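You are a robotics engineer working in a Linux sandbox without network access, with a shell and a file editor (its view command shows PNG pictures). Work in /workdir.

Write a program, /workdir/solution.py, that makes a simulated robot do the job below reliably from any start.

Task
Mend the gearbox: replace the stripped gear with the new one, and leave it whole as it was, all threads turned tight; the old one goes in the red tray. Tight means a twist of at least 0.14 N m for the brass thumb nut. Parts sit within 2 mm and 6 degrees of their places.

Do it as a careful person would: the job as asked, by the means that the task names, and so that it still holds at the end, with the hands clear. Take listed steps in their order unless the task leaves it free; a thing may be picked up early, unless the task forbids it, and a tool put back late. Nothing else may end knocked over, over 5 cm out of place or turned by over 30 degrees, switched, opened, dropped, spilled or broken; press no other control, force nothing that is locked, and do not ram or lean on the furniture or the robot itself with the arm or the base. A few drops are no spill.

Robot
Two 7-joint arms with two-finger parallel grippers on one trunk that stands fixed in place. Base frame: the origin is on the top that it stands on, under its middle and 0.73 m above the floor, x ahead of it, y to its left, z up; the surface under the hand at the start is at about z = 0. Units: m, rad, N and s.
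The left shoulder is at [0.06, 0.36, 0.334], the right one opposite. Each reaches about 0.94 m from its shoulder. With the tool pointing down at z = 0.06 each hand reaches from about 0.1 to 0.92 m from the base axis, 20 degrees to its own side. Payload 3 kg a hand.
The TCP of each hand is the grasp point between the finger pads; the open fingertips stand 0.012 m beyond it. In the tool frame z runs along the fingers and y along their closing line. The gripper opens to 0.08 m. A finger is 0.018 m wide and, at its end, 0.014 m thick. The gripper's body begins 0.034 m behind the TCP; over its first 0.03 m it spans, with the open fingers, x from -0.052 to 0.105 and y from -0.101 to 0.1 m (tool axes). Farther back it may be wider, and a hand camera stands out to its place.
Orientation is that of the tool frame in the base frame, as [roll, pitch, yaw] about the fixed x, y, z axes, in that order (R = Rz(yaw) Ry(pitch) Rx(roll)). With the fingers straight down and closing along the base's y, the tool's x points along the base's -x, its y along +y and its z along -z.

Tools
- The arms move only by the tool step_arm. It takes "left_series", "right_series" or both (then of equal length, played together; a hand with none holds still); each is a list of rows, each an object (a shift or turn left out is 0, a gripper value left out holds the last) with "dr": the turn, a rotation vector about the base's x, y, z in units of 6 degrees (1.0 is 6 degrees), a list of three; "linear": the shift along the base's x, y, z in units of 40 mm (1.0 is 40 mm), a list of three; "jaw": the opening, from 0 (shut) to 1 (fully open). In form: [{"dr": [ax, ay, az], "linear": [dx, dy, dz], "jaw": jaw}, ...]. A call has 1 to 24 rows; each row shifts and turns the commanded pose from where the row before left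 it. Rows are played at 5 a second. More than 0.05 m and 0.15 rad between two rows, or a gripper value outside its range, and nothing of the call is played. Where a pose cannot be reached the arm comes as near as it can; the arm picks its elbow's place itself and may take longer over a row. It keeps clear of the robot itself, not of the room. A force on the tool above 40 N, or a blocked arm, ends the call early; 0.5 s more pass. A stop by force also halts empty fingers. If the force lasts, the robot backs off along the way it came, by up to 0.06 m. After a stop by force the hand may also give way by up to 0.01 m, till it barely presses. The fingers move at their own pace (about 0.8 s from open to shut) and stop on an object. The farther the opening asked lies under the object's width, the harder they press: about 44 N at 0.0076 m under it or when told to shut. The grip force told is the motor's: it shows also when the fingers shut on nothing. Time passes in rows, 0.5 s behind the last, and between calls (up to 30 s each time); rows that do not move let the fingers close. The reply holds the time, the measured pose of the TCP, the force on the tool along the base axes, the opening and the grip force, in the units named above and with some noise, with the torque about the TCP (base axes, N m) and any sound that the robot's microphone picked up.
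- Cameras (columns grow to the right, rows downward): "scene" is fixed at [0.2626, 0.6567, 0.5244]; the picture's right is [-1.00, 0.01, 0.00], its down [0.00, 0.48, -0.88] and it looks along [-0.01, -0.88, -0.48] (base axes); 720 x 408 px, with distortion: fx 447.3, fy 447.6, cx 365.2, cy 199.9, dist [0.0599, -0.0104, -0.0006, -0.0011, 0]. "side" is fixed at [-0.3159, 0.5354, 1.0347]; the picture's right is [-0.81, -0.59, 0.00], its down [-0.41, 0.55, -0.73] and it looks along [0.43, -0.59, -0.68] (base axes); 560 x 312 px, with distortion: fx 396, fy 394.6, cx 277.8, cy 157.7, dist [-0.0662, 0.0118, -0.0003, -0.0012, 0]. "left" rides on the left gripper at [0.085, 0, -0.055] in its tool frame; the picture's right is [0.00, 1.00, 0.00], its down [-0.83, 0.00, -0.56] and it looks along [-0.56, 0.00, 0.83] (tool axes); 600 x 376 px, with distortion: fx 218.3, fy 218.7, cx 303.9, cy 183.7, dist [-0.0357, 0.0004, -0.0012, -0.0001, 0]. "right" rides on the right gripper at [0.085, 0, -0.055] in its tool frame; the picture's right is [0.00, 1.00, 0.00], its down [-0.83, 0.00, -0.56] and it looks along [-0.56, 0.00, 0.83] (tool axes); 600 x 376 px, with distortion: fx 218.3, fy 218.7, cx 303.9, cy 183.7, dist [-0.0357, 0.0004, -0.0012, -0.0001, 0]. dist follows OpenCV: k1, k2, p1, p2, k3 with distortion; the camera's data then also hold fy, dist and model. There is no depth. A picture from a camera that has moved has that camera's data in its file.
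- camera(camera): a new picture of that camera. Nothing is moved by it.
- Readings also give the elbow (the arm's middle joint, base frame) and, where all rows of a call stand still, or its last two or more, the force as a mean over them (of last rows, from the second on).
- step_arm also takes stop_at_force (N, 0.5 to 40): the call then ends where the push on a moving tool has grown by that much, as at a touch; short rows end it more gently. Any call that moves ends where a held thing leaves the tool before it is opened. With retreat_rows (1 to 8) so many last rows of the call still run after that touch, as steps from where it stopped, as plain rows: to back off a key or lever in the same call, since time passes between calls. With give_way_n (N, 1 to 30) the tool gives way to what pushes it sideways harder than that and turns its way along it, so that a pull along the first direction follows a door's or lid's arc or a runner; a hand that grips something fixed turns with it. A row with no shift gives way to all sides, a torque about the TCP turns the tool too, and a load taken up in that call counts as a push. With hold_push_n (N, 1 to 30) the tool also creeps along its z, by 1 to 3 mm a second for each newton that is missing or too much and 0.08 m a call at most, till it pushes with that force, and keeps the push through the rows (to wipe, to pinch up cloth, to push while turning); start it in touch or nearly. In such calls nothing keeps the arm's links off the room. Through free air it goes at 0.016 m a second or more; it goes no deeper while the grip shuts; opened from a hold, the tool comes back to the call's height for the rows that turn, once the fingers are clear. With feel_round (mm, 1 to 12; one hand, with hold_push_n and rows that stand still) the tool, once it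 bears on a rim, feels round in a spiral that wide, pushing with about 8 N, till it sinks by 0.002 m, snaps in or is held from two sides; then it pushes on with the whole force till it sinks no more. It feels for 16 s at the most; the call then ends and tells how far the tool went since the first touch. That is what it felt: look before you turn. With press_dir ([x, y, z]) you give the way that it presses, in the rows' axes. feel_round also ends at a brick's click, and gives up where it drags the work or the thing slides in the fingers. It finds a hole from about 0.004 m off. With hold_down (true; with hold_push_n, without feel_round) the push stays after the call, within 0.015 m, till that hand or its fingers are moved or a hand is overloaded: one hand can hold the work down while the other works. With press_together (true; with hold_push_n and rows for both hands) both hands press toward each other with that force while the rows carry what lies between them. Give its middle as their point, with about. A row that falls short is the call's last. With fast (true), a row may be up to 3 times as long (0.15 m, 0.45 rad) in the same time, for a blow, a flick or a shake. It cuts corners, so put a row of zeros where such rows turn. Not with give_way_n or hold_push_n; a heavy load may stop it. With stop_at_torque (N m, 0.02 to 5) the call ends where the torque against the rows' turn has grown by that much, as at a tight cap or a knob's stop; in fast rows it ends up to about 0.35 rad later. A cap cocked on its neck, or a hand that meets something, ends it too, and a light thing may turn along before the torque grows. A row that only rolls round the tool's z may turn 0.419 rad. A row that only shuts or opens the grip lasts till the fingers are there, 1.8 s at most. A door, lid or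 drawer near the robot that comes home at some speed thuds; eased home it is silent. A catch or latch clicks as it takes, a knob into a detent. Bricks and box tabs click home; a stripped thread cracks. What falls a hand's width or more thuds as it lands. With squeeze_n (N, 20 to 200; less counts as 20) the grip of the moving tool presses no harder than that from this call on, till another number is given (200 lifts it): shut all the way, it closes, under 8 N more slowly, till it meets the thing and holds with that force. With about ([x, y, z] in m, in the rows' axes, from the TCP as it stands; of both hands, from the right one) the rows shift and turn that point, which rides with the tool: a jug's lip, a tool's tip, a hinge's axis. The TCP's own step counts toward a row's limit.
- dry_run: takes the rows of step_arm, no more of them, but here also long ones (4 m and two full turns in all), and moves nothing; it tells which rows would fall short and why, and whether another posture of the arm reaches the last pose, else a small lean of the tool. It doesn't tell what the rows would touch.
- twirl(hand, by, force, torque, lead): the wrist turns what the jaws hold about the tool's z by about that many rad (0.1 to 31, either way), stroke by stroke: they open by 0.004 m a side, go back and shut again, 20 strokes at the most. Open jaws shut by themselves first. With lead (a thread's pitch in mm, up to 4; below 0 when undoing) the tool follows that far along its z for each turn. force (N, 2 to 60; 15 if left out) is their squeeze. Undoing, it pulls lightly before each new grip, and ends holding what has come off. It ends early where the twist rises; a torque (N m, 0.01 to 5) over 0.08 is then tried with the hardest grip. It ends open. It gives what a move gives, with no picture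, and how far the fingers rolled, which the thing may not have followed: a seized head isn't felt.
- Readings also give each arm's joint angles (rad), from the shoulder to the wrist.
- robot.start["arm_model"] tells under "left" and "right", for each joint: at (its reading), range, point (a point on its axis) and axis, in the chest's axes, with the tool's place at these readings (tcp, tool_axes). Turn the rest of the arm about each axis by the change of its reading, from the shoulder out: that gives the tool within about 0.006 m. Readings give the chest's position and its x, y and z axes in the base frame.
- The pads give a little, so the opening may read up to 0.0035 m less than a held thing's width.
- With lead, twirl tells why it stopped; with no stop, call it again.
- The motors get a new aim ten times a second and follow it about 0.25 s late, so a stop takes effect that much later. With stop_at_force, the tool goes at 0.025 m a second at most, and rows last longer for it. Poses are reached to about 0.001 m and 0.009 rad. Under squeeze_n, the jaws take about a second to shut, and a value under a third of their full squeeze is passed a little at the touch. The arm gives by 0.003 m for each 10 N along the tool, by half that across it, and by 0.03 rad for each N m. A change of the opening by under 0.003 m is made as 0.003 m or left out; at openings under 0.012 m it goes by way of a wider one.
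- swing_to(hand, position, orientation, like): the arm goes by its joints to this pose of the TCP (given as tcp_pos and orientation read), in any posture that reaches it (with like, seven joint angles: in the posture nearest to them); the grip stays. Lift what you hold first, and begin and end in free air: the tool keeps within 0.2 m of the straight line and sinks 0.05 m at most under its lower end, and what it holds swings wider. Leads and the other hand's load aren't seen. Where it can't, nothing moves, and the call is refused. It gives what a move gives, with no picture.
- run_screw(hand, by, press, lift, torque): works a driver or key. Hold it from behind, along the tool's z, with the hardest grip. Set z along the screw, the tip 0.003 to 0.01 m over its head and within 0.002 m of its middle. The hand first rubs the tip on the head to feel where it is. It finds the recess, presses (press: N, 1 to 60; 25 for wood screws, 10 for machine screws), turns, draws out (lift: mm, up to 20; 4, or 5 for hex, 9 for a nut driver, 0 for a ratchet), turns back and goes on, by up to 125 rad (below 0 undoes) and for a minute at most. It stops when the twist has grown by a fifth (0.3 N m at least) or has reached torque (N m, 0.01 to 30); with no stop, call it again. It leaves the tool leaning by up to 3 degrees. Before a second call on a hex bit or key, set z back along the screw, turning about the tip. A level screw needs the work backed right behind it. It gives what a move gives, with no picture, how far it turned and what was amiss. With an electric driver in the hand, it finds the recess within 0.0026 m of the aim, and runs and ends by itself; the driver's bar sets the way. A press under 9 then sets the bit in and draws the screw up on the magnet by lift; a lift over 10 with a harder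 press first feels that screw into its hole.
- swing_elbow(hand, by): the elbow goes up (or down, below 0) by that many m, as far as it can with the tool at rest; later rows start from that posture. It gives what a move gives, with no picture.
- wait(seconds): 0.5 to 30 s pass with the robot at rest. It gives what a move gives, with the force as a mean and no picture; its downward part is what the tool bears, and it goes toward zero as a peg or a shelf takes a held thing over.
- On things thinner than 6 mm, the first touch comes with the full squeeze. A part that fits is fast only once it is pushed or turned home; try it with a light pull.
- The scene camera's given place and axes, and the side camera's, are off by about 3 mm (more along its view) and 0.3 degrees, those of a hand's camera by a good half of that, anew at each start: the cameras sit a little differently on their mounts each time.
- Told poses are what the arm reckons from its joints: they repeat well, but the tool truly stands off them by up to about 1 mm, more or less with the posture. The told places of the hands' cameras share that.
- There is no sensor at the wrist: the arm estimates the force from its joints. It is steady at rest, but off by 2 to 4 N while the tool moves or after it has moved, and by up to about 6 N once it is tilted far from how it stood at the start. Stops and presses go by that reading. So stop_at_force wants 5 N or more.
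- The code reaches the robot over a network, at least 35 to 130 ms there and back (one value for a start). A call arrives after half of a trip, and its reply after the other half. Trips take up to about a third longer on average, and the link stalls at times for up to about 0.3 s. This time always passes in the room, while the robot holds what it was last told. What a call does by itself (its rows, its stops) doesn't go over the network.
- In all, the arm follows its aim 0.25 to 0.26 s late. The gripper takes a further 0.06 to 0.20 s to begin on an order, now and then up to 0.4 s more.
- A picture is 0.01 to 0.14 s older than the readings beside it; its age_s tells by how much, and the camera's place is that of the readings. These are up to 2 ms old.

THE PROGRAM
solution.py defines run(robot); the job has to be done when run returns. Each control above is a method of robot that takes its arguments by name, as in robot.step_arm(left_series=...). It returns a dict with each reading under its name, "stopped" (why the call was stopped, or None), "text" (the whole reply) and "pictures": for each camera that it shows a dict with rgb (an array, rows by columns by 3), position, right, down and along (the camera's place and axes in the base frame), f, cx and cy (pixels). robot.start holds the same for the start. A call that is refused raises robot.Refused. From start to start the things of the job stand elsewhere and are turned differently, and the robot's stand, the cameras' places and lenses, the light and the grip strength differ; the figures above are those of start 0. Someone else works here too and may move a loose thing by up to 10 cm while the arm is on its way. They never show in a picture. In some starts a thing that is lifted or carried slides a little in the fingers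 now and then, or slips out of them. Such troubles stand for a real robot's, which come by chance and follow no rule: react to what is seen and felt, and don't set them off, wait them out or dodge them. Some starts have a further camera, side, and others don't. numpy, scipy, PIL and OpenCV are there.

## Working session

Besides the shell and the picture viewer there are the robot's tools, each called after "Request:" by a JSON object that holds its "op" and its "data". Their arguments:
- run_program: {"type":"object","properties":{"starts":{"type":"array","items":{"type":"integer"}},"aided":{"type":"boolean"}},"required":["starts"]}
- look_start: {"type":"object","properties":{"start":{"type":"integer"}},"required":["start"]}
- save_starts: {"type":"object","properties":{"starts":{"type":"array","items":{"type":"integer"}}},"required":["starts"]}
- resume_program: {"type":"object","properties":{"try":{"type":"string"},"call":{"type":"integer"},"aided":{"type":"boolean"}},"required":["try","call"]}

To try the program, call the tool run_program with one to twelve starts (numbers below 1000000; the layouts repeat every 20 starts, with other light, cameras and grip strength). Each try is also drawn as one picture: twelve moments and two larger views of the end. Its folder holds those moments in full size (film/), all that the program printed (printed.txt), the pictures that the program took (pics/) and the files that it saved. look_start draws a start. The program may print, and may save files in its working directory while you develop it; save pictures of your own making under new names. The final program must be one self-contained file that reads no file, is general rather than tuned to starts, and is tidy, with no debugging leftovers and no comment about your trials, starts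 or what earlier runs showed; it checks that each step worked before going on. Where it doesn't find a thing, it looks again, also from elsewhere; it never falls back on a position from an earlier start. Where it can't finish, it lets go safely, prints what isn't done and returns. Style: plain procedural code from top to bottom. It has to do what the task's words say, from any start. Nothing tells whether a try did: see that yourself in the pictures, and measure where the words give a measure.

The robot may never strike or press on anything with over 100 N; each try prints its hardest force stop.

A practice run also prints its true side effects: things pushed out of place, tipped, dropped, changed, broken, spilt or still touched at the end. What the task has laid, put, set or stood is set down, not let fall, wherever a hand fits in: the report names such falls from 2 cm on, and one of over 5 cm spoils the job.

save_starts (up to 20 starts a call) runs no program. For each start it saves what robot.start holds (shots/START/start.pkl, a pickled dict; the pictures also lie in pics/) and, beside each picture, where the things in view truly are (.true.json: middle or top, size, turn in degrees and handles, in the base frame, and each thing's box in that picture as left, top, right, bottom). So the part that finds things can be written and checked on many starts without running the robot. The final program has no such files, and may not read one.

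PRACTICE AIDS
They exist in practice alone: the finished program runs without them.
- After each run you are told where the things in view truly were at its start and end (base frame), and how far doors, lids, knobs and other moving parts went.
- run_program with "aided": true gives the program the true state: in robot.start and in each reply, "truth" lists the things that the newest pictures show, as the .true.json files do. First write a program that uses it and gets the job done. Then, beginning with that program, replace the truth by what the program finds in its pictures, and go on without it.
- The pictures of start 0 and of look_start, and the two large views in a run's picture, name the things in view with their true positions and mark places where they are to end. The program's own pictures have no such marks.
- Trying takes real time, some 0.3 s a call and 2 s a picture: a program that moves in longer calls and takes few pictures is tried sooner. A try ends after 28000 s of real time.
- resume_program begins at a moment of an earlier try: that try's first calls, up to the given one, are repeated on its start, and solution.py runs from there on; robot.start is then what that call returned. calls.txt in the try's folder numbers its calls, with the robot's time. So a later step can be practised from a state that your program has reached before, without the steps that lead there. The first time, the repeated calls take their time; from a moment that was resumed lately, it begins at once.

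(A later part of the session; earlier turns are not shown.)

```bash
cd /workdir && cat src/c_motion.py
```

```text
# ---------------------------------------------------------------- moving

SIDE = {"left": 1, "right": -1}
SHOULDER = {hand: np.array([0.06, 0.36 * side]) for hand, side in SIDE.items()}
WRIST_RANGE = 2.7       # how far the hand may be turned from the middle of the wrist's range
NEAR = 0.31             # with its wrist nearer to its shoulder, an arm swings the elbow far out
SKYLINE = 0.135         # whatever is carried stays above this
GAPE = 0.038            # the opening with which the jaws come down round a part


def measured():
    rotation = Rotation.from_euler("xyz", S.reading[S.hand + "_orientation"]).as_matrix()
    return frame(S.reading[S.hand + "_tcp_pos"], rotation)


def opening():
    return S.reading[S.hand + "_gripper_width"]


def twist():
    return S.reading[S.hand + "_moment"][2]


def bearing(at):
    dx, dy = at[:2] - SHOULDER[S.hand]
    return np.arctan2(dy, dx)


def reach_to(at, hand):
    return np.linalg.norm(at[..., :2] - SHOULDER[hand], axis=-1)


def middle_yaw(at):
    """The yaw of the hand that puts the wrist in the middle of its range."""
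    return bearing(at) - SIDE[S.hand] * np.pi / 4


def yaw_of(T):
    middle = middle_yaw(T[:3, 3])
    return middle + wrap(heading(T[:3, :3] @ DOWN) - middle)


def row(shift=(0, 0, 0), rotation=(0, 0, 0)):
    return {"linear": [float(v / 0.04) for v in shift],
            "dr": [float(v / np.radians(6)) for v in rotation]}


def jaw_row(width):
    return {**row(), "jaw": float(width / 0.08)}


def rows_between(A, B, step=0.045, angle=0.14):
    """Rows from one tool pose to another, turning the way that the wrist allows."""
    yaws = np.array([yaw_of(A), yaw_of(B)])
    tilts = np.array([Rotation.from_matrix(turn(-yaw * UP) @ T[:3, :3] @ DOWN).as_rotvec()
                      for yaw, T in zip(yaws, (A, B))])
    shift, tilting = B[:3, 3] - A[:3, 3], np.linalg.norm(tilts[1] - tilts[0])
    if np.linalg.norm(shift) < 0.0015 and np.abs(tilts).max() < 1e-4:
        angle = max(angle, 0.415)
    count = int(max(np.linalg.norm(shift) / step, (abs(yaws[1] - yaws[0]) + tilting) / angle)) + 1
    rotations = [turn((1 - s, s) @ yaws * UP) @ turn((1 - s, s) @ tilts)
                 for s in np.linspace(0, 1, count + 1)]
    return [row(shift / count, Rotation.from_matrix(b @ a.T).as_rotvec())
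            for a, b in zip(rotations, rotations[1:])]


def check_grip():
    """Raises a setback if the held part is no longer between the fingers."""
    if S.held and S.reading[S.hand + "_finger_force"] < 5:
        S.reading = S.robot.wait(seconds=1.5)
    if S.held and opening() < 0.008:
        name, S.held = S.held, None
        S.last[name] = np.r_[measured()[:2, 3], 0.02]
        raise Setback(f"the {name} slipped out of the fingers")


def play(rows, **options):
    """Plays rows with the working hand. Returns whether they were stopped."""
    for first in range(0, len(rows), 24):
        series = rows[first:first + 24]
        S.reading = S.robot.step_arm(**{S.hand + "_series": series}, **options)
        for each in series:
            step = np.r_[np.multiply(each["linear"], 0.04), np.multiply(each["dr"], np.radians(6))]
            S.aim[S.hand] = nudged(S.aim[S.hand], step)
        stopped = S.reading["stopped"]
        S.snapped |= "heard: snap" in S.reading["text"]
        if stopped:
            S.aim[S.hand] = measured()
        check_grip()
        if stopped:
            return True
    return False


def shift(by, **options):
    return play([row(by)], **options)


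def glide(goal, step=0.045, **options):
    return play(rows_between(S.aim[S.hand], goal, step), **options)


def set_jaws(width, **options):
    play([jaw_row(width)], **options)


def hand_points(width):
    """Points on the outside of the hand, in the tool's frame: fingers, body, camera and wrist."""
    half = width / 2
    blocks = [(0.010, -0.010, half, half + 0.015, 0.0125), (0.011, -0.011, half, half + 0.020, -0.008),
              (0.012, -0.012, half, half + 0.032, -0.020), (0.036, -0.036, 0, 0.103, -0.030),
              (0.036, -0.036, 0, 0.103, -0.100), (0.107, -0.054, 0, 0.032, -0.031),
              (0.107, -0.054, 0, 0.045, -0.090), (0.065, -0.065, 0, 0.065, -0.140)]
    return np.array([(x, side * y, z) for x0, x1, y0, y1, z in blocks for side in (1, -1)
                     for x in np.linspace(x0, x1, int(abs(x1 - x0) / 0.012) + 2)
                     for y in np.linspace(y0, y1, int((y1 - y0) / 0.012) + 2)])


def waypoints(start, goal):
    """The way from one pose to another, over everything that stands on the table."""
    points = hand_points(GAPE)
    if S.held:
        points = np.vstack([points, apply(S.grip, PARTS[S.held].corners)])
    safe = SKYLINE - min((points @ T[2, :3]).min() for T in (start, goal))
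    return [start, raised(start, max(0, safe - start[2, 3])), raised(goal, max(0, safe - goal[2, 3])), goal]


def trust_reading():
    """In free air: keeps the reckoned aim from drifting away from where the hand is."""
    at = measured()[:3, 3]
    S.aim[S.hand] = frame(at + np.clip(S.aim[S.hand][:3, 3] - at, -0.0004, 0.0004), S.aim[S.hand][:3, :3])


def swing(goal):
    """Goes by the joints to a pose in free air, so that the elbow ends on top. Returns whether it could."""
    angles, side, toward = S.reading[S.hand + "_joint angles"], SIDE[S.hand], bearing(goal[:3, 3])
    like = [-side * toward, angles[1], 0, angles[3], 0, angles[5], side * (yaw_of(goal) - toward)]
    try:
        S.reading = S.robot.swing_to(hand=S.hand, position=goal[:3, 3].tolist(), like=list(map(float, like)),
                                     orientation=Rotation.from_matrix(goal[:3, :3]).as_euler("xyz").tolist())
    except S.robot.Refused:
        return False
    S.aim[S.hand] = measured() if S.reading["stopped"] else goal
    check_grip()
    return not S.reading["stopped"]


def straighten():
    """If the elbow has wandered to one side, rises and swings it back to the top."""
    if abs(S.reading[S.hand + "_joint angles"][2]) > 0.5:
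        top = raised(waypoints(S.aim[S.hand], S.aim[S.hand])[1], 0.03)
        glide(top)
        central = np.array([0.32, 0, max(top[2, 3], 0.2)])
        for goal in (tool_at(top[:3, 3], yaw_of(top)), tool_at(central, middle_yaw(central))):
            glide(goal)
            if swing(goal):
                return


def travel(goal):
    """Takes the hand through free air to a pose, and feels its way on the last stretch down."""
    for _ in range(3):
        apart = np.abs(S.aim[S.hand] - goal)
        if apart[:2, 3].max() > 0.008 or apart[:3, :3].max() > 0.1:
            straighten()
            way = waypoints(S.aim[S.hand], goal)[:-1]
            legs = [rows_between(A, B) for A, B in zip(way, way[1:]) if not np.allclose(A, B, atol=1e-5)]
            if play([each for leg in legs for each in [row()] + leg][1:]):
                break
        if S.aim[S.hand][2, 3] > goal[2, 3] + 0.003:
            if glide(goal, 0.02, stop_at_force=15):
                glide(raised(S.aim[S.hand], 0.03), 0.02)
                break
        elif not np.allclose(S.aim[S.hand], goal, atol=1e-5):
            glide(goal)
        miss = np.abs(measured() - goal)
        if miss[:3, 3].max() < 0.003 and miss.max() < 0.03:
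            trust_reading()
            return
        S.aim[S.hand] = measured()
    raise Setback("the hand did not get where it was sent")


def in_reach(goal):
    """Whether the hand could travel to a pose and its arm follow."""
    way = waypoints(S.aim[S.hand], goal)
    rows = [each for A, B in zip(way, way[1:]) for each in rows_between(A, B, 0.2, 0.6)]
    try:
        return "fall short" not in S.robot.dry_run(**{S.hand + "_series": rows[:24]})["text"]
    except S.robot.Refused:
        return False


def settle(goal):
    """Works off what friction leaves of a move."""
    for _ in range(4):
        miss = goal[:3, 3] - measured()[:3, 3]
        if np.linalg.norm(miss[:2]) < 0.0007 and abs(miss[2]) < 0.0008:
            break
        shift(0.6 * miss)
    trust_reading()


def rest():
    """Takes the working hand over to its own side, and up out of the other one's way."""
    (x, y, z), side = S.aim[S.hand][:3, 3], SIDE[S.hand]
    glide(raised(S.aim[S.hand], max(0, 0.22 - z)))
    for at in ([max(x, 0.36), side * max(side * y, 0.1), max(z, 0.33)], [0.5, 0.36 * side, 0.56]):
        if not swing(tool_at(at, 0)):
            travel(tool_at(at, 0))


# ---------------------------------------------------------------- finding room

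def height_map(but=None, reserved=()):
    """How high things stand on each cell of the map."""
    heights = np.zeros(MAP.shape[:2], np.float32)
    bodies = [apply(T, body.corners) for shape, T in [([PLANK], S.board), *surroundings(but), *reserved]
              for body in shape]
    if S.tray is not None:
        bodies += [apply(S.tray, bulk(oblong(*wall), 9, 32).corners) for wall in
                   ((-61, -56, -51, 51), (56, 61, -51, 51), (-61, 61, -51, -46), (-61, 61, 46, 51))]
    for corners in sorted(bodies, key=lambda corners: corners[:, 2].max()):
        cells = np.round((corners[:, :2] - MAP[0, 0]) / CELL).astype(np.int32)
        cv2.fillConvexPoly(heights, cv2.convexHull(cells[:, ::-1].copy()), float(corners[:, 2].max()))
    return heights


def on_map(values, points):
    cells = np.round((points[..., :2] - MAP[0, 0]) / CELL).astype(int)
    return values[np.clip(cells[..., 0], 0, len(values) - 1), np.clip(cells[..., 1], 0, values.shape[1] - 1)]


def roominess(heights, poses):
    """For each tool pose: 0 where the hand would touch something, 1 if it is tight, up to 3 if free."""
    points = np.einsum("nij,pj->npi", poses[:, :3, :3], hand_points(GAPE)) + poses[:, None, :3, 3]
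    room = 0
    for margin in (0.003, 0.008, 0.016):
        disc = cv2.getStructuringElement(cv2.MORPH_ELLIPSE, (2 * round(margin / CELL) + 1,) * 2)
        leaflet = np.minimum((points[..., 0] + margin - S.back) / 0.73, 0.27)
        floor = np.maximum(on_map(cv2.dilate(heights, disc), points), leaflet)
        room = room + (points[..., 2] > floor + 0.001).all(1)
    return room


def first_in_reach(options, costs):
    """The index of the cheapest of the tool poses that the hand can reach, or None.

    The wrist is kept from the shoulder, and from leaning toward it so far that the forearm comes low.
    """
    straighten()
    wrists = options[:, :3, 3] - 0.2 * options[:, :3, 2]
    reach = reach_to(wrists, S.hand)
    inward = reach - reach_to(options[:, :3, 3], S.hand)
    costs = costs + 8 * np.maximum(0, reach - 0.65) + 10 * np.maximum(0, inward)
    costs[(reach < NEAR) | (inward < -0.09)] = np.inf
    for _ in range(40):
        k = costs.argmin()
        if costs[k] == np.inf:
            break
        if in_reach(options[k]):
            return k
        apart = np.abs(options - options[k])
        costs[(apart[:, :3, 3].max(1) < 0.035) & (apart.max((1, 2)) < 0.19)] = np.inf
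    return None
```

```bash
cd /workdir && cat src/b_sight.py
```

```text
# ---------------------------------------------------------------- pictures

def look():
    """A picture by the working hand's camera. The hand's body, at its lower edge, counts as white."""
    picture = S.robot.camera(camera=S.hand)["pictures"][S.hand]
    axes = np.column_stack([picture["right"], picture["down"], picture["along"]])
    rgb = picture["rgb"].astype(np.float32)
    soft = cv2.GaussianBlur(rgb, (0, 0), 0.8) + 4
    tint = np.log(soft[..., [0, 2]] / soft[..., [1]])
    third = tint.shape[1] // 3
    S.whites[S.hand].append(np.median(tint[-14:-2, third:-third], axis=(0, 1)))
    return SimpleNamespace(
        light=cv2.GaussianBlur((rgb / 255) ** 1.5, (0, 0), 0.6),
        tint=np.maximum(tint - np.median(S.whites[S.hand], axis=0), -1.15), likeness={},
        camera=frame(picture["position"], Rotation.from_matrix(axes).as_matrix()),
        focal=np.array([picture["f"], picture["fy"]]), dist=picture["dist"],
        centre=np.array([picture["cx"], picture["cy"]]),
        hand=S.hand, tool=measured(), fingers=fingers(opening()))


def eye(view):
    """The camera's frame, corrected for how it sits on its mount."""
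    return nudged(view.camera, S.mount[view.hand], view.camera[:3, :3])


def project(view, points):
    q = apply(np.linalg.inv(eye(view)), points)
    depth = np.maximum(q[..., 2], 1e-3)
    x, y = q[..., 0] / depth, q[..., 1] / depth
    k1, k2, p1, p2, k3 = view.dist
    r2 = np.minimum(x * x + y * y, 4.0)
    scale = 1 + r2 * (k1 + r2 * (k2 + r2 * k3))
    return np.stack([x * scale + 2 * p1 * x * y + p2 * (r2 + 2 * x * x),
                     y * scale + 2 * p2 * x * y + p1 * (r2 + 2 * y * y)], -1) * view.focal + view.centre


def in_picture(view, pixels):
    """Whether pixels lie in the picture and above the strip that shows the hand's own body."""
    height, width = view.tint.shape[:2]
    return ((pixels > 5) & (pixels < (width - 6, 0.87 * height))).all(-1)


def hides(body, T, points, origin):
    """Which points a solid at T hides from the origin."""
    inverse = np.linalg.inv(T)
    a = apply(inverse, points) @ body.normals.T - body.offsets
    b = body.normals @ apply(inverse, origin) - body.offsets
    share = a / np.where(a == b, 1, a - b)
    enter = np.where((a > 0) & (b <= 0), share, 0).max(1)
    leave = np.where((a <= 0) & (b > 0), share, 1).min(1)
    return ~((a > 0) & (b > 0)).any(1) & (enter < leave)


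# ---------------------------------------------------------------- fitting outlines

def outline(view, pieces, blockers):
    """The points of the pieces' edges that show in a view, and their normals in the picture.

    A piece is a pair of a shape and its frame. Blockers are pieces that only hide.
    """
    origin = eye(view)[:3, 3]
    bodies = [(body, T) for shape, T in pieces for body in shape]
    found = []
    for owner, (body, T) in enumerate(bodies):
        sight = apply(np.linalg.inv(T), origin) - body.edges[:, :3]
        first, second = ((sight * body.edges[:, k:k + 3]).sum(1) > 0 for k in (6, 9))
        edges = body.edges[(first != second) | (first & (body.edges[:, 15] > 0))]
        found.append(np.column_stack([apply(T, edges[:, :3]), edges[:, 3:6] @ T[:3, :3].T,
                                      apply(T, edges[:, 12:15]), np.full(len(edges), owner)]))
    found = np.vstack(found)
    found = found[in_picture(view, project(view, found[:, :3]))]
    bodies += [(body, T) for shape, T in [*blockers, (view.fingers, view.tool)] for body in shape]
    for owner, (body, T) in enumerate(bodies):
        found = found[~hides(body, T, found[:, 6:9], origin) | (found[:, 9] == owner)]
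    points = found[:, :3]
    along = unit(project(view, points + 1e-4 * found[:, 3:6]) - project(view, points))
    return points, np.column_stack([-along[:, 1], along[:, 0]])


def contrast(change):
    red, green, blue = np.moveaxis(change, -1, 0)
    return np.sqrt(change.mean(-1) ** 2 + 4 * (red - green) ** 2 + 2.25 * (blue - green) ** 2) / 1.5


def nearest_edges(view, pixels, normals, reach):
    """For each pixel, how far along its normal the likeliest edge lies, and how clear that is."""
    steps = np.arange(-reach - 3, reach + 3.01, 0.5)
    profile = 0
    for aside in (-1, 0, 1):
        starts = pixels + aside * normals[:, ::-1] * (1, -1)
        at = (starts[:, None] + steps[:, None] * normals[:, None]).astype(np.float32)
        profile = profile + cv2.remap(view.light, at[..., 0], at[..., 1], cv2.INTER_CUBIC,
                                      borderMode=cv2.BORDER_REPLICATE) / 3
    level = uniform_filter1d(profile, 15, axis=1, mode="nearest")[:, 1:-1] + 0.01
    change, steps, each = profile[:, 2:] - profile[:, :-2], steps[1:-1], np.arange(len(pixels))
    size = contrast(change / level)
    inner = size[:, 4:-4]
    peak = (inner >= size[:, 3:-5]) & (inner > size[:, 5:-3])
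    k = np.argmax(peak * np.sqrt(inner) * np.exp(-0.85 * (steps[4:-4] / reach) ** 2), 1) + 4
    found = peak[each, k - 4]
    size = contrast(change / level[each, k][:, None])
    k += np.argmax([size[each, k + j] for j in range(-2, 3)], 0) - 2
    before, top, after = size[each, k - 1], size[each, k], size[each, k + 1]
    fine = np.clip(0.25 * (before - after) / np.minimum(before - 2 * top + after, -1e-9), -0.5, 0.5)
    return found * (steps[k] + fine), found * np.clip((top - 0.02) / 0.08, 0, 1)


def locate(views, pieces, T, spread, blockers=(), axes=np.eye(3), reaches=(6, 4, 3, 2, 2),
           calibrate=False):
    """Fits pieces that ride on the frame T to the edges in the views.

    spread tells how far T may be off, in shift and turn along the axes. With calibrate the camera's
    seat on the hand is fitted too. Returns the better T and the share of the outline that was found.
    """
    hand = views[0].hand
    spread = np.maximum([*spread, *([0.002] * 3 + [0.004] * 3 if calibrate else [])], 1e-7)
    x = np.zeros(len(spread))

    def place(x):
        if calibrate:
            S.mount[hand] = x[6:]
        return nudged(T, x[:6], axes)

    def misses(x):
        now = place(x)
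        return np.concatenate([(project(view, apply(now, points)) * normals).sum(1) - target
                               for view, points, normals, target in seen])

    for reach in reaches:
        now, seen, trust = place(x), [], []
        for view in views:
            points, normals = outline(view, [(shape, now @ at) for shape, at in pieces], blockers)
            if len(points):
                pixels = project(view, points)
                offsets, clarity = nearest_edges(view, pixels, normals, reach)
                seen.append((view, apply(np.linalg.inv(now), points), normals,
                             (pixels * normals).sum(1) + offsets))
                trust += list(clarity)
        if len(trust) < 12:
            return T, 0.0
        miss, step = misses(x), 0 * x
        slopes = np.column_stack([(misses(x + 1e-6 * e) - miss) / 1e-6 for e in np.eye(len(x))])
        for power in (1, 1, 2, 2, 2, 2):
            weighted = slopes.T * (trust / (1 + (4 * (miss + slopes @ step) / reach) ** 2) ** power)
            step = np.linalg.solve(weighted @ slopes + np.diag(spread ** -2),
                                   -weighted @ miss - x / spread ** 2)
        x = x + step
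    return place(x), np.mean(trust * (np.abs(miss + slopes @ step) < 0.8))


def gearbox(but=None):
    """The pieces of the gearbox as it now stands, in its own frame."""
    return [(STAND, frame())] + [(PARTS[name].shape, raised(PARTS[name].seat, height))
                                 for name, height in S.fitted.items() if name != but]


def surroundings(but=None):
    """The pieces of all that is known to stand about."""
    return ([(shape, S.box @ at) for shape, at in gearbox(but)]
            + [(PARTS[name].shape, T) for name, T in S.loose.items() if name != but])


def in_hand(view):
    return [(PARTS[S.held].shape, view.tool @ S.grip)] if S.held else []


def locate_part(views, name, T, spread, **options):
    blockers = surroundings(name) + (in_hand(views[0]) if name != S.held else [])
    return locate(views, [(PARTS[name].shape, frame())], T, spread, blockers, **options)


# ---------------------------------------------------------------- finding by colour

# A map of the table as seen from above.
CELL = 0.002
MAP = np.stack(np.meshgrid(np.arange(0.0, 0.66, CELL), np.arange(-0.7, 0.7, CELL), indexing="ij"), -1)


def likeness(view, colour):
    if colour not in view.likeness:
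        distance = (((view.tint - colour[0]) / colour[1]) ** 2).sum(-1)
        view.likeness[colour] = np.exp(-0.5 * distance).astype(np.float32)
    return view.likeness[colour]


def within(points, x0, x1, y0, y1):
    return ((points > (x0 * MM, y0 * MM)) & (points < (x1 * MM, y1 * MM))).all(-1)


def plate_pattern(points):
    """Where the stand's plate shows, and where it must not."""
    plate = within(points, -55, 70, -60, 140)
    covered = within(points, -22, 38, -38, 140) | within(points, -30, 62, 45, 140)
    return plate & ~covered, covered | (within(points, -70, 85, -75, 130) & ~plate)


def tray_pattern(points):
    tray = within(points, -60, 60, -50, 50)
    return tray, within(points, -80, 80, -70, 70) & ~tray


def find_pattern(views, colour, height, pattern):
    """The likeliest places of a level pattern of one colour: (score, frame), best first."""
    points = np.dstack([MAP, np.full(MAP.shape[:2], height)])
    total, count = 0, 0
    for view in views:
        pixels = project(view, points).astype(np.float32)
        shown = in_picture(view, pixels)
        total = total + shown * cv2.remap(likeness(view, colour), pixels, None, cv2.INTER_LINEAR)
        count = count + shown
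    plan = (total / np.maximum(count, 1)).astype(np.float32)
    grid = (np.moveaxis(np.mgrid[-85:86, -85:86], 0, -1)) * CELL
    rotations = [turn(yaw * UP) for yaw in np.radians(np.arange(0, 360, 6))]
    scores = []
    for rotation in rotations:
        inside, outside = pattern(grid @ rotation[:2, :2])
        kernel = (inside / inside.sum() - outside / outside.sum()).astype(np.float32)
        scores.append(cv2.filter2D(plan, -1, kernel, borderType=cv2.BORDER_CONSTANT))
    score, which, places = np.max(scores, 0), np.argmax(scores, 0), []
    for _ in range(12):
        best = np.unravel_index(score.argmax(), score.shape)
        places.append((score[best], frame([*MAP[best], 0], rotations[which[best]])))
        score[np.linalg.norm(MAP - MAP[best], axis=-1) < 0.035] = 0
    return places


def on_twin(name, points):
    """Which points lie on another part of the same colour, whose place is known."""
    known = {**S.loose, **{other: seat_of(other) for other in S.fitted}}
    taken = np.zeros(points.shape[:-1], bool)
    for other, T in known.items():
        if other != name and PARTS[other].colour == PARTS[name].colour:
            taken |= np.linalg.norm(points - apply(T, PARTS[other].middle), axis=-1) < 0.016
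    return taken


def blobs(views, name, around=None):
    """Places where at least two views show a patch of the part's colour and size, best first."""
    part = PARTS[name]
    places = MAP[::2, ::2].reshape(-1, 2)
    if around is not None:
        places = places[np.linalg.norm(places - around[:2], axis=1) < 0.11]
    points = np.vstack([np.column_stack([places, np.full(len(places), z)])
                        for z in np.arange(0.008, 0.125, 0.008)])
    scores = []
    for view in views:
        sums = cv2.integral(likeness(view, part.colour))
        pixels = project(view, points)
        radius = part.size * view.focal[0] / np.linalg.norm(points - view.camera[:3, 3], axis=1)
        patches = []
        for share in (0.7, 1.4, 2.2):
            (x0, y0), (x1, y1) = (np.clip(np.round(pixels + 0.5 + side * share * radius[:, None]), 0,
                                          view.tint.shape[1::-1]).astype(int).T for side in (-1, 1))
            patches.append((sums[y1, x1] + sums[y0, x0] - sums[y0, x1] - sums[y1, x0],
                            (x1 - x0) * (y1 - y0)))
        (core, core_area), (near, near_area), (wide, wide_area) = patches
        score = core / np.maximum(core_area, 1) - 1.5 * (wide - near) / np.maximum(wide_area - near_area, 1)
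        scores.append(score * in_picture(view, pixels))
    score = np.sort(scores, 0)[-2:].mean(0) + np.sort(scores, 0)[-2]
    score *= np.where(points[:, 0] < S.back, 1, 0.5) * np.where(points[:, 2] < 0.036, 1, 0.7)
    score[on_twin(name, points)] = 0
    found = []
    while len(found) < 5 and score.max() > 0.3:
        found.append(points[score.argmax()])
        score[np.linalg.norm(points[:, :2] - found[-1][:2], axis=1) < 2 * part.size] = 0
    return found


def silhouette(view, name, T):
    """The pixels that a part at T covers, and those in a band round it."""
    mask = np.zeros(view.tint.shape[:2], np.uint8)
    for body in PARTS[name].shape:
        pixels = np.clip(project(view, apply(T, body.corners)), -1000, 2000)
        cv2.fillConvexPoly(mask, cv2.convexHull((16 * pixels).astype(np.int32)), 1, shift=4)
    return mask, cv2.dilate(mask, np.ones((13, 13), np.uint8)) - mask


def coverage(views, name, T):
    """How well the part's colour fills its silhouette at T, and only that."""
    shares = []
    for view in views:
        like, (mask, band) = likeness(view, PARTS[name].colour), silhouette(view, name, T)
        if mask.any() and band.any():
            inside, outside = like[mask > 0], like[band > 0]
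            low = np.median(outside)
            inside, outside = (np.clip((each - low) / max(np.median(inside) - low, 0.4), 0, 1)
                               for each in (inside, outside))
            shares.append(inside.sum() / (len(inside) + outside.sum()))
    return sum(shares) / len(views)


def align(views, name, T):
    """Shifts T to where the part's silhouette best stands out in its colour. Returns it and a score."""
    shifts = np.mgrid[-8:9, -8:9, -8:9].reshape(3, -1).T * 0.002
    middle, score = apply(T, PARTS[name].middle), np.zeros(len(shifts))
    for view in views:
        mask, band = silhouette(view, name, T)
        if mask.any() and band.any():
            x, y, width, height = cv2.boundingRect(mask + band)
            kernel = (mask / mask.sum() - band / band.sum())[y:y + height, x:x + width]
            response = cv2.filter2D(likeness(view, PARTS[name].colour), -1, kernel, anchor=(0, 0))
            pixels = project(view, middle + shifts) - project(view, middle) + (x, y)
            score += cv2.remap(response, pixels[None].astype(np.float32), None, cv2.INTER_LINEAR)[0]
    return frame(shifts[score.argmax()]) @ T, score.max()


def best_first(fits):
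    return sorted(fits, key=lambda fit: -fit[1])


def height_on_pin(name, T):
    """How far above its seat a part at T is, or None if it is not on its pin."""
    x, y, z = apply(np.linalg.inv(seat_of(name)), T[:3, 3])
    return z if np.hypot(x, y) < 0.0025 and -0.008 < z < PARTS[name].entry and tilt_of(T) < 0.12 else None


def recognise(views, name, centre):
    """Tries every way in which a part can lie about a centre. Returns the best pose and its merit."""
    part, heights = PARTS[name], height_map()
    yaws = [turn(yaw * UP) for yaw in np.radians(np.arange(0, 360, 12))]
    if name == "lid":
        kinds = [yaws]
    else:
        kinds = [[np.eye(3)], [turn([np.pi, 0, 0])]] + [yaws @ turn([0, tilt, 0]) for tilt in part.lying]
    guesses = []
    for kind in kinds:
        aligned = best_first(align(views, name, frame(centre - way @ part.middle, way)) for way in kind)
        guesses += [T for T, _ in aligned[:5]]
    for T in guesses[:2]:
        corners = apply(T, part.corners)
        guesses.append(raised(T, -(corners[:, 2] - on_map(heights, corners)).min()))
    if np.linalg.norm(centre[:2] - seat_of(name)[:2, 3]) < 2 * part.size:
        guesses += [raised(seat_of(name), height) for height in np.arange(0, part.entry, 0.004)]
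    fits = []
    for T in guesses:
        T, quality = locate_part(views, name, T, [0.003] * 3 + [0.06, 0.06, 0.1], reaches=(5, 4, 3, 3, 2, 2))
        corners, height = apply(T, part.corners), height_on_pin(name, T)
        if height is None:
            gap = (corners[:, 2] - on_map(heights, corners)).min()
            doubt = min(50 * abs(gap), 0.15 if gap > 0 else 0.25)
        else:
            doubt = 0.5 * (height < -0.0018)
        fits.append((T, quality + coverage(views, name, T) + 0.1 * (abs(T[2, 2]) > 0.98) - doubt))
    return best_first(fits)[0]


def sightings(views, name, around=None):
    """The poses in which the views may show a part, and their merits, best first."""
    fits = [recognise(views, name, centre) for centre in blobs(views, name, around)]
    return best_first(fit for fit in fits if not on_twin(name, apply(fit[0], PARTS[name].middle)))


def seat_of(name):
    return S.box @ PARTS[name].seat
```

```bash
cd /workdir && sed -n 1,400p src/d_job.py
```

```text
# ---------------------------------------------------------------- looking for things

SURVEYS = ((0.36, -0.10), (0.36, -0.24), (0.36, 0.08), (0.28, -0.10))


def survey(x, y):
    """Two pictures of the table from high above."""
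    views = []
    for dy in (0.06, -0.04):
        travel(tool_at([x, y + dy, 0.30], 0, 0.45))
        views.append(look())
    return views


def find_gearbox():
    """Searches the table for the gearbox. Returns the pictures that show it."""
    for x, y in SURVEYS:
        views = survey(x, y)
        for _, T in find_pattern(views, BLUE, 0.016, plate_pattern):
            T, quality = locate(views, gearbox(), T, [0.01, 0.01, 0, 0, 0, 0.1], in_hand(views[0]),
                                reaches=(8, 6, 4, 3, 2))
            if quality > 0.5:
                S.box = T
                return views
    raise Setback("the gearbox was not found")


def calibrate(views=()):
    """Looks at the gearbox from all sides, which also tells how the camera sits on the hand."""
    at, views = S.box[:3, 3] + 0.15 * UP, list(views)
    for offset in (2.2, 0.7, -0.8, -2.3):
        travel(tool_at(at, middle_yaw(at) + offset))
        views.append(look())
    T, quality = locate(views, gearbox(), S.box, [0.005, 0.005, 0.0005, 0, 0, 0.03],
                        reaches=(8, 6, 4, 3, 2, 2, 2), calibrate=True)
    if quality < 0.45:
        S.mount[S.hand] = np.zeros(6)
        find_gearbox()
        raise Setback("the gearbox is not where it was seen")
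    S.box = T
    S.calibrated.add(S.hand)


def check_gearbox():
    """Measures the gearbox anew from where the hand is. Returns the picture."""
    view = look()
    T, quality = locate([view], gearbox(), S.box, [0.003, 0.003, 0, 0, 0, 0.03], in_hand(view))
    if quality < 0.4:
        find_gearbox()
        raise Setback("the gearbox is not where it was seen")
    S.box = T
    return view


def hand_for(at, hand):
    """The hand asked for or, if a place is too near its shoulder, the other one."""
    return hand if reach_to(at, hand) > NEAR else max(SIDE, key=lambda each: reach_to(at, each))


def work_with(hand, width=GAPE):
    """Makes this hand the working one, with its camera known and its jaws open."""
    if hand != S.hand:
        rest()
        S.hand = hand
    if hand not in S.calibrated:
        calibrate()
    if abs(opening() - width) > 0.002:
        set_jaws(width)


def see_tray(views):
    """Returns whether the pictures show the red tray, and notes its place."""
    score, T = find_pattern(views, RED, 0.022, tray_pattern)[0]
    S.tray = T if score > 0.45 else None
    return S.tray is not None


def find_tray():
    if not any(see_tray(survey(x, y)) for x, y in ((0.36, S.box[1, 3] + 0.15), *SURVEYS)):
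        raise Setback("the red tray was not found")


def close_views(at):
    """Two pictures of a place from close by, from different sides and, if it can be, past the gearbox."""
    ways = np.array([(offset, lean, height) for offset in np.linspace(-2.4, 2.4, 13)
                     for lean in (0, -0.3, 0.4) for height in (0.085, 0.125, 0.165)])
    options = np.array([tool_at([*at[:2], height], middle_yaw(at) + offset, lean)
                        for offset, lean, height in ways])
    room = roominess(height_map() + 0.035, options)
    costs = np.where(room > 1, 0.1 * abs(ways[:, 0] - 1) + 3 * abs(ways[:, 1]) + 20 * ways[:, 2], np.inf)
    cameras, views = (options @ [0.085, 0, -0.055, 1])[:, :3], []
    for point in at + np.column_stack([ring(0.012, 4), np.zeros(4)]):
        costs = costs + 2 * np.any([hides(body, S.box @ T, cameras, point)
                                    for shape, T in gearbox() for body in shape], 0)
    for _ in range(2):
        k = first_in_reach(options, costs)
        if k is None:
            raise Setback("there is no way to look at the place")
        travel(options[k])
        views.append(look())
        costs = costs + 5 * (abs(wrap(ways[:, 0] - ways[k, 0])) < 1.5)
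    return views


def settled(T, tilt=0.15):
    """A pose, made upright and put on the table or the board if it is nearly so."""
    if tilt_of(T) > tilt:
        return T
    T = frame(T[:3, 3], turn(heading(T[:3, :3]) * UP))
    for level in (S.box[2, 3], S.box[2, 3] + BOARD):
        if abs(T[2, 3] - level) < 0.003:
            return raised(T, level - T[2, 3])
    return T


def inspect(name, at):
    """Looks closely for a part about a place. Returns whether it is there, and notes how it lies."""
    if not S.held:
        work_with(hand_for(at, S.hand), 0.08)
    try:
        views = close_views(at)
    except Setback:
        return False
    for T, merit in sightings(views, name, at):
        if merit > 1.3:
            if height_on_pin(name, T) is None:
                S.loose[name] = settled(T)
            else:
                S.fitted[name] = max(0, height_on_pin(name, T))
            return True
    return False


def search(name, views=()):
    """Looks for a part that is not accounted for: where it last was, then all over the table."""
    if name in S.last and inspect(name, S.last.pop(name)):
        return
    for place in [None] * bool(views) + list(SURVEYS):
        if not S.held:
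            work_with("left", 0.08)
        views = survey(*place) if place else views
        for T, merit in sightings(views, name):
            if merit > 1.0 and inspect(name, apply(T, PARTS[name].middle)):
                return
    raise Setback(f"the {name} was not found")


def lose(name):
    """Forgets where a part is, but for a hint where to look first."""
    S.last[name] = (S.loose.pop(name) if name in S.loose else seat_of(name))[:3, 3]
    S.fitted.pop(name, None)


def still_there(name, view):
    """Measures a loose part anew. Returns whether it is where it was last seen."""
    T, quality = locate_part([view], name, S.loose[name], [0.003, 0.003, 0.0004, 0, 0, 0.05])
    if quality > 0.35 and quality + coverage([view], name, T) > 0.65:
        S.loose[name] = T
        return True
    lose(name)
    return False


def shows(view, name):
    """Whether most of a loose part should show in a view."""
    part, T = PARTS[name], S.loose[name]
    points, _ = outline(view, [(part.shape, T)], surroundings(name) + in_hand(view))
    return len(points) > 50 and in_picture(view, project(view, apply(T, part.corners))).all()


def check_seated(name, view, height=0.0):
    """Looks whether a part that has just been let go sits on its pin, at this height above its seat."""
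    seat, corners = raised(seat_of(name), height), PARTS[name].corners
    for again in (False, True):
        views = close_views(apply(seat, corners[:, 2].max() * UP)) if again else [view]
        T, quality = locate_part(views, name, seat, [0.0007, 0.0007, 0.003, 0.04, 0.04, 0.01])
        miss = np.abs(apply(T, corners) - apply(seat, corners))[:, 2].max()
        if quality > 0.35 and miss < (0.0022 if name == "knob" else 0.0015):
            S.fitted[name] = height
            return
    lose(name)
    raise Setback(f"the {name} does not sit in its place")


# ---------------------------------------------------------------- taking and setting down

WORK_YAW = -np.pi / 3       # of the hand over the spindle, in the gearbox's frame
LEANS = (-0.45, -0.3, 0, 0.3, 0.55, 0.75)       # of the hand, when it is down at the table


def close_on(name, T, squeeze=200):
    """Shuts the jaws on the part that stands at T."""
    set_jaws(0, squeeze_n=squeeze)
    if not 0.01 < opening() < GAPE - 0.004:
        set_jaws(GAPE)
        glide(raised(S.aim[S.hand], 0.04), 0.01)
        lose(name)
        raise Setback(f"the jaws did not get hold of the {name}")
    S.grip = np.linalg.inv(measured()) @ T
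    S.grip[1, 3] = 0


def now_holding(name):
    S.held = name
    S.loose.pop(name, None)
    S.fitted.pop(name, None)


def let_go():
    """Opens the jaws round what they hold, without a push, and rises from it."""
    S.held = None
    glide(measured())
    set_jaws(GAPE)
    glide(raised(S.aim[S.hand], 0.035), 0.02)


def come_down(goal, name):
    """Lowers the open jaws round a part."""
    travel(raised(goal, 0.035))
    if glide(goal, 0.005, stop_at_force=12):
        glide(raised(S.aim[S.hand], 0.04), 0.01)
        lose(name)
        raise Setback(f"the hand met something on its way to the {name}")
    settle(goal)


def standing_poses(name, grip):
    """Tool poses, about the origin, that put a held part down, each with how awkward it is; best first.

    The part is stood up if the hand can lean far enough for that, and else laid on its side.
    """
    part, outside, ways = PARTS[name], hand_points(GAPE), []
    slant = np.arctan2(grip[0, 2], -grip[2, 2])
    for lean in [np.clip(slant, -0.6, 0.9), *np.arange(-0.6, 0.91, 0.05)]:
        tool = tool_at([0, 0, 0], 0, lean)
        tilt, lowest = tilt_of(tool @ grip), apply(tool @ grip, part.corners)[:, 2].min()
        if apply(tool, outside)[:, 2].min() > lowest + 0.001:
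            upright = tilt + 1.2 * max(0, abs(lean) - 0.6)
            awkward = upright if tilt < part.steady else 1.5 + abs(tilt - 1.5) + 0.1 * abs(lean)
            ways.append((frame(-np.r_[(tool @ grip)[:2, 3], lowest]) @ tool, awkward))
    return sorted(ways, key=lambda way: way[1])


def grasps(name):
    """Ways to take a loose part: pairs of a tool pose and a cost.

    A square grip is best. Next come those in which the hand can stand the part up, and last those
    in which it can only carry it to a place with more room.
    """
    part, T = PARTS[name], S.loose[name]
    axis, middle = T[:3, 2], middle_yaw(T[:3, 3])
    corners, outside = apply(T, part.corners), hand_points(GAPE)
    lying = np.hypot(*axis[:2]) > 0.2
    along = np.arctan2(axis[1], axis[0]) - middle if lying else 0
    offsets = wrap(along + np.arange(32) * np.pi / 16)
    for yaw in middle + offsets[abs(offsets) < WRIST_RANGE]:
        cost = 0.3 * abs(wrap(yaw - heading(T[:3, :3]) - WORK_YAW) if name in ("lid", "knob") else yaw - middle)
        closing = np.array([-np.sin(yaw), np.cos(yaw), 0])
        square = np.arctan2(axis[:2] @ [np.cos(yaw), np.sin(yaw)], axis[2])
        waist = part.waist if axis[2] > -0.5 else part.corners[:, 2].max() - part.waist
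        leans, centre = LEANS, apply(T, waist * UP)
        if abs(axis @ closing) > 0.15:
            span = (corners - centre) @ closing
            leans = LEANS[1:4] if name != "lid" and np.ptp(span) < GAPE - 0.006 else ()
            centre = centre + closing * (span.min() + span.max()) / 2
            cost += 2 + abs(np.sin(2 * (yaw - middle - along)))
        elif LEANS[0] < square < LEANS[-1]:
            yield tool_at(apply(T, part.grip * UP), yaw, square), cost
        for lean in leans:
            tool = tool_at(centre, yaw, lean) @ frame(-0.005 * UP)
            lift = max(0, corners[:, 2].min() + 0.002 - apply(tool, outside)[:, 2].min())
            tool = raised(tool, lift)
            for _, awkward in standing_poses(name, np.linalg.inv(tool) @ T)[:1] if lift < 0.006 else ():
                yield tool, cost + 3 + 0.5 * abs(lean) + 5 * awkward


def choose_grasp(name):
    """The tool pose with which to take a loose part."""
    options, costs = map(np.array, zip(*grasps(name)))
    room = roominess(height_map(name), options)
    k = first_in_reach(options, np.where(room > 0, costs - 0.6 * room, np.inf))
    if k is None:
        lose(name)
        raise Setback(f"the hand cannot get at the {name}")
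    return options[k]


def pick(name, hand):
    """Takes a loose part, if it can with the hand asked for."""
    work_with(hand_for(S.loose[name][:3, 3], hand))
    goal = choose_grasp(name)
    grasp = np.linalg.inv(S.loose[name]) @ goal
    travel(raised(goal, 0.06))
    if not still_there(name, look()):
        raise Setback(f"the {name} is not where it was seen")
    come_down(S.loose[name] @ grasp, name)
    T = S.loose[name]
    if not still_there(name, look()) or np.linalg.norm((S.loose[name] - T)[:3, 3]) > 0.003:
        glide(raised(S.aim[S.hand], 0.04), 0.01)
        raise Setback(f"the {name} is not between the jaws")
    close_on(name, T)
    now_holding(name)
    glide(raised(S.aim[S.hand], 0.02), 0.01)


def held_squarely(view, leeway=0.0025):
    """Measures the held part anew. Returns whether it sits straight, and slid no more than the leeway.

    Any part may slide down between the pads, and the knob may also cock on its rounded head.
    """
    name, before = S.held, S.grip
    waist = apply(before, PARTS[name].waist * UP)
    changes = [frame(slide * UP) for slide in (0, 0.004, 0.007)]
    changes += [frame(waist, turn([cock, 0, 0])) @ frame(-waist) for cock in (-0.18, 0.18) if name == "knob"]
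    fits = []
    for change in changes:
        spread = [0.0004, 0.0005, 0.001] if change[2, 3] > 0.002 else [0.002, 0.0005, 0.0003]
        T, quality = locate_part([view], name, view.tool @ change @ before,
                                 [*spread, 0, 0.05, 0.03 * (name == "lid")], axes=view.tool[:3, :3])
        seen = np.linalg.inv(view.tool) @ T
        doubt = 0.08 * bool(fits) + 40 * abs((seen - before)[0] @ [*PARTS[name].middle, 1])
        fits.append((seen, quality + 2 * coverage([view], name, T) - doubt, quality))
    seen, _, quality = best_first(fits)[0]
    *aside, down, _ = (seen - before) @ [*PARTS[name].middle, 1]
    if quality < 0.35:
        return False
    if np.hypot(*aside) > 0.0025 or down > leeway or tilt_of(frame(rotation=DOWN) @ seen) > 0.09:
        S.grip = seen
        return False
    S.grip = frame(before[:3, 3] + down * (down > 0.002) * UP, (seen if name == "lid" else before)[:3, :3])
    return True


def spot_options(name, grip, pose, reserved):
    """Tool poses that would put a part, held in this way and with this pose, on the board; and their costs.

    A part that is held at a slant goes well away from the gearbox, so that there is room for a better
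    grip. If it has to be laid down, it points at the shoulder, so that the hand can lean over it.
    """
    heights = height_map(reserved=reserved)
    gaps = distance_transform_edt(heights < BOARD + 0.003) * CELL
    slanted, laid = grip[2, 2] > -0.99, tilt_of(pose @ grip) > PARTS[name].steady
    options, costs = [], []
    for x in np.arange(-0.065, 0.09, 0.015):
        for y in np.arange(-0.315, -0.09, 0.015):
            spot = apply(S.board, [x, y, BOARD])
            if on_map(gaps, spot) < 0.028:
                continue
            cost = 20 * np.hypot(x, y + 0.22) if slanted else 5 * np.hypot(x, y)
            cost += 40 * max(0, (NEAR + 0.03 if name == "old gear" else 0.23) - reach_to(spot, "right"))
            for offset in np.linspace(-2.5, 2.5, 19):
                options.append(frame(spot, turn((middle_yaw(spot) + offset) * UP)) @ pose)
                toward = unit(SHOULDER[S.hand] - spot[:2]) @ (options[-1] @ grip)[:2, 2]
                costs.append(cost - 4 * toward if laid else cost + 0.15 * abs(offset))
    if not options:
        raise Setback(f"there is no room to set the {name} down")
    options = np.array(options)
    parts = options @ grip
    footprints = np.einsum("nij,pj->npi", parts[:, :3, :3], PARTS[name].corners[::2]) + parts[:, None, :3, 3]
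    gap = on_map(gaps, footprints).min(1)
    on_board = within(apply(np.linalg.inv(S.board), footprints)[..., :2], -84, 104, -330, 0).all(1)
    room = roominess(heights, options) * on_board * (gap > 0.018)
    return options, np.where(room > 0, costs - 0.5 * room + (room == 1) + 100 * np.maximum(0, 0.04 - gap), np.inf)


def choose_spot():
    """The tool pose at which the held part would stand free on the board, leaving room for the lid."""
    reserved = []
    if "lid" in S.fitted and "new gear" not in S.fitted:
        grip = np.linalg.inv(tool_at(PARTS["lid"].grip * UP, WORK_YAW))
        options, costs = spot_options("lid", grip, standing_poses("lid", grip)[0][0], [])
        reserved = [(LID, options[costs.argmin()] @ grip)]
    for pose, _ in standing_poses(S.held, S.grip)[::3]:
        options, costs = spot_options(S.held, S.grip, pose, reserved)
        k = first_in_reach(options, costs)
        if k is not None:
            return options[k]
    raise Setback(f"there is no way to set the {S.held} down")


def stand(goal):
    """Lowers the held part until it stands, about at the goal, and lets it go."""
    name = S.held
    travel(raised(goal, 0.02))
    for _ in range(3):
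        if not glide(raised(goal, -0.014), 0.003, stop_at_force=6) or measured()[2, 3] < goal[2, 3] + 0.002:
            break
    T = frame(measured()[:3, 3], goal[:3, :3]) @ S.grip
    S.loose[name] = settled(raised(T, goal[2, 3] - measured()[2, 3]), PARTS[name].steady + 0.05)
    let_go()
    if not still_there(name, look()):
        search(name)


def set_down():
    """Stands the held part on a free spot of the board."""
    for _ in range(4):
        goal, axis = choose_spot(), S.grip[:3, 2]
        travel(raised(goal, 0.07))
        view = look()
```

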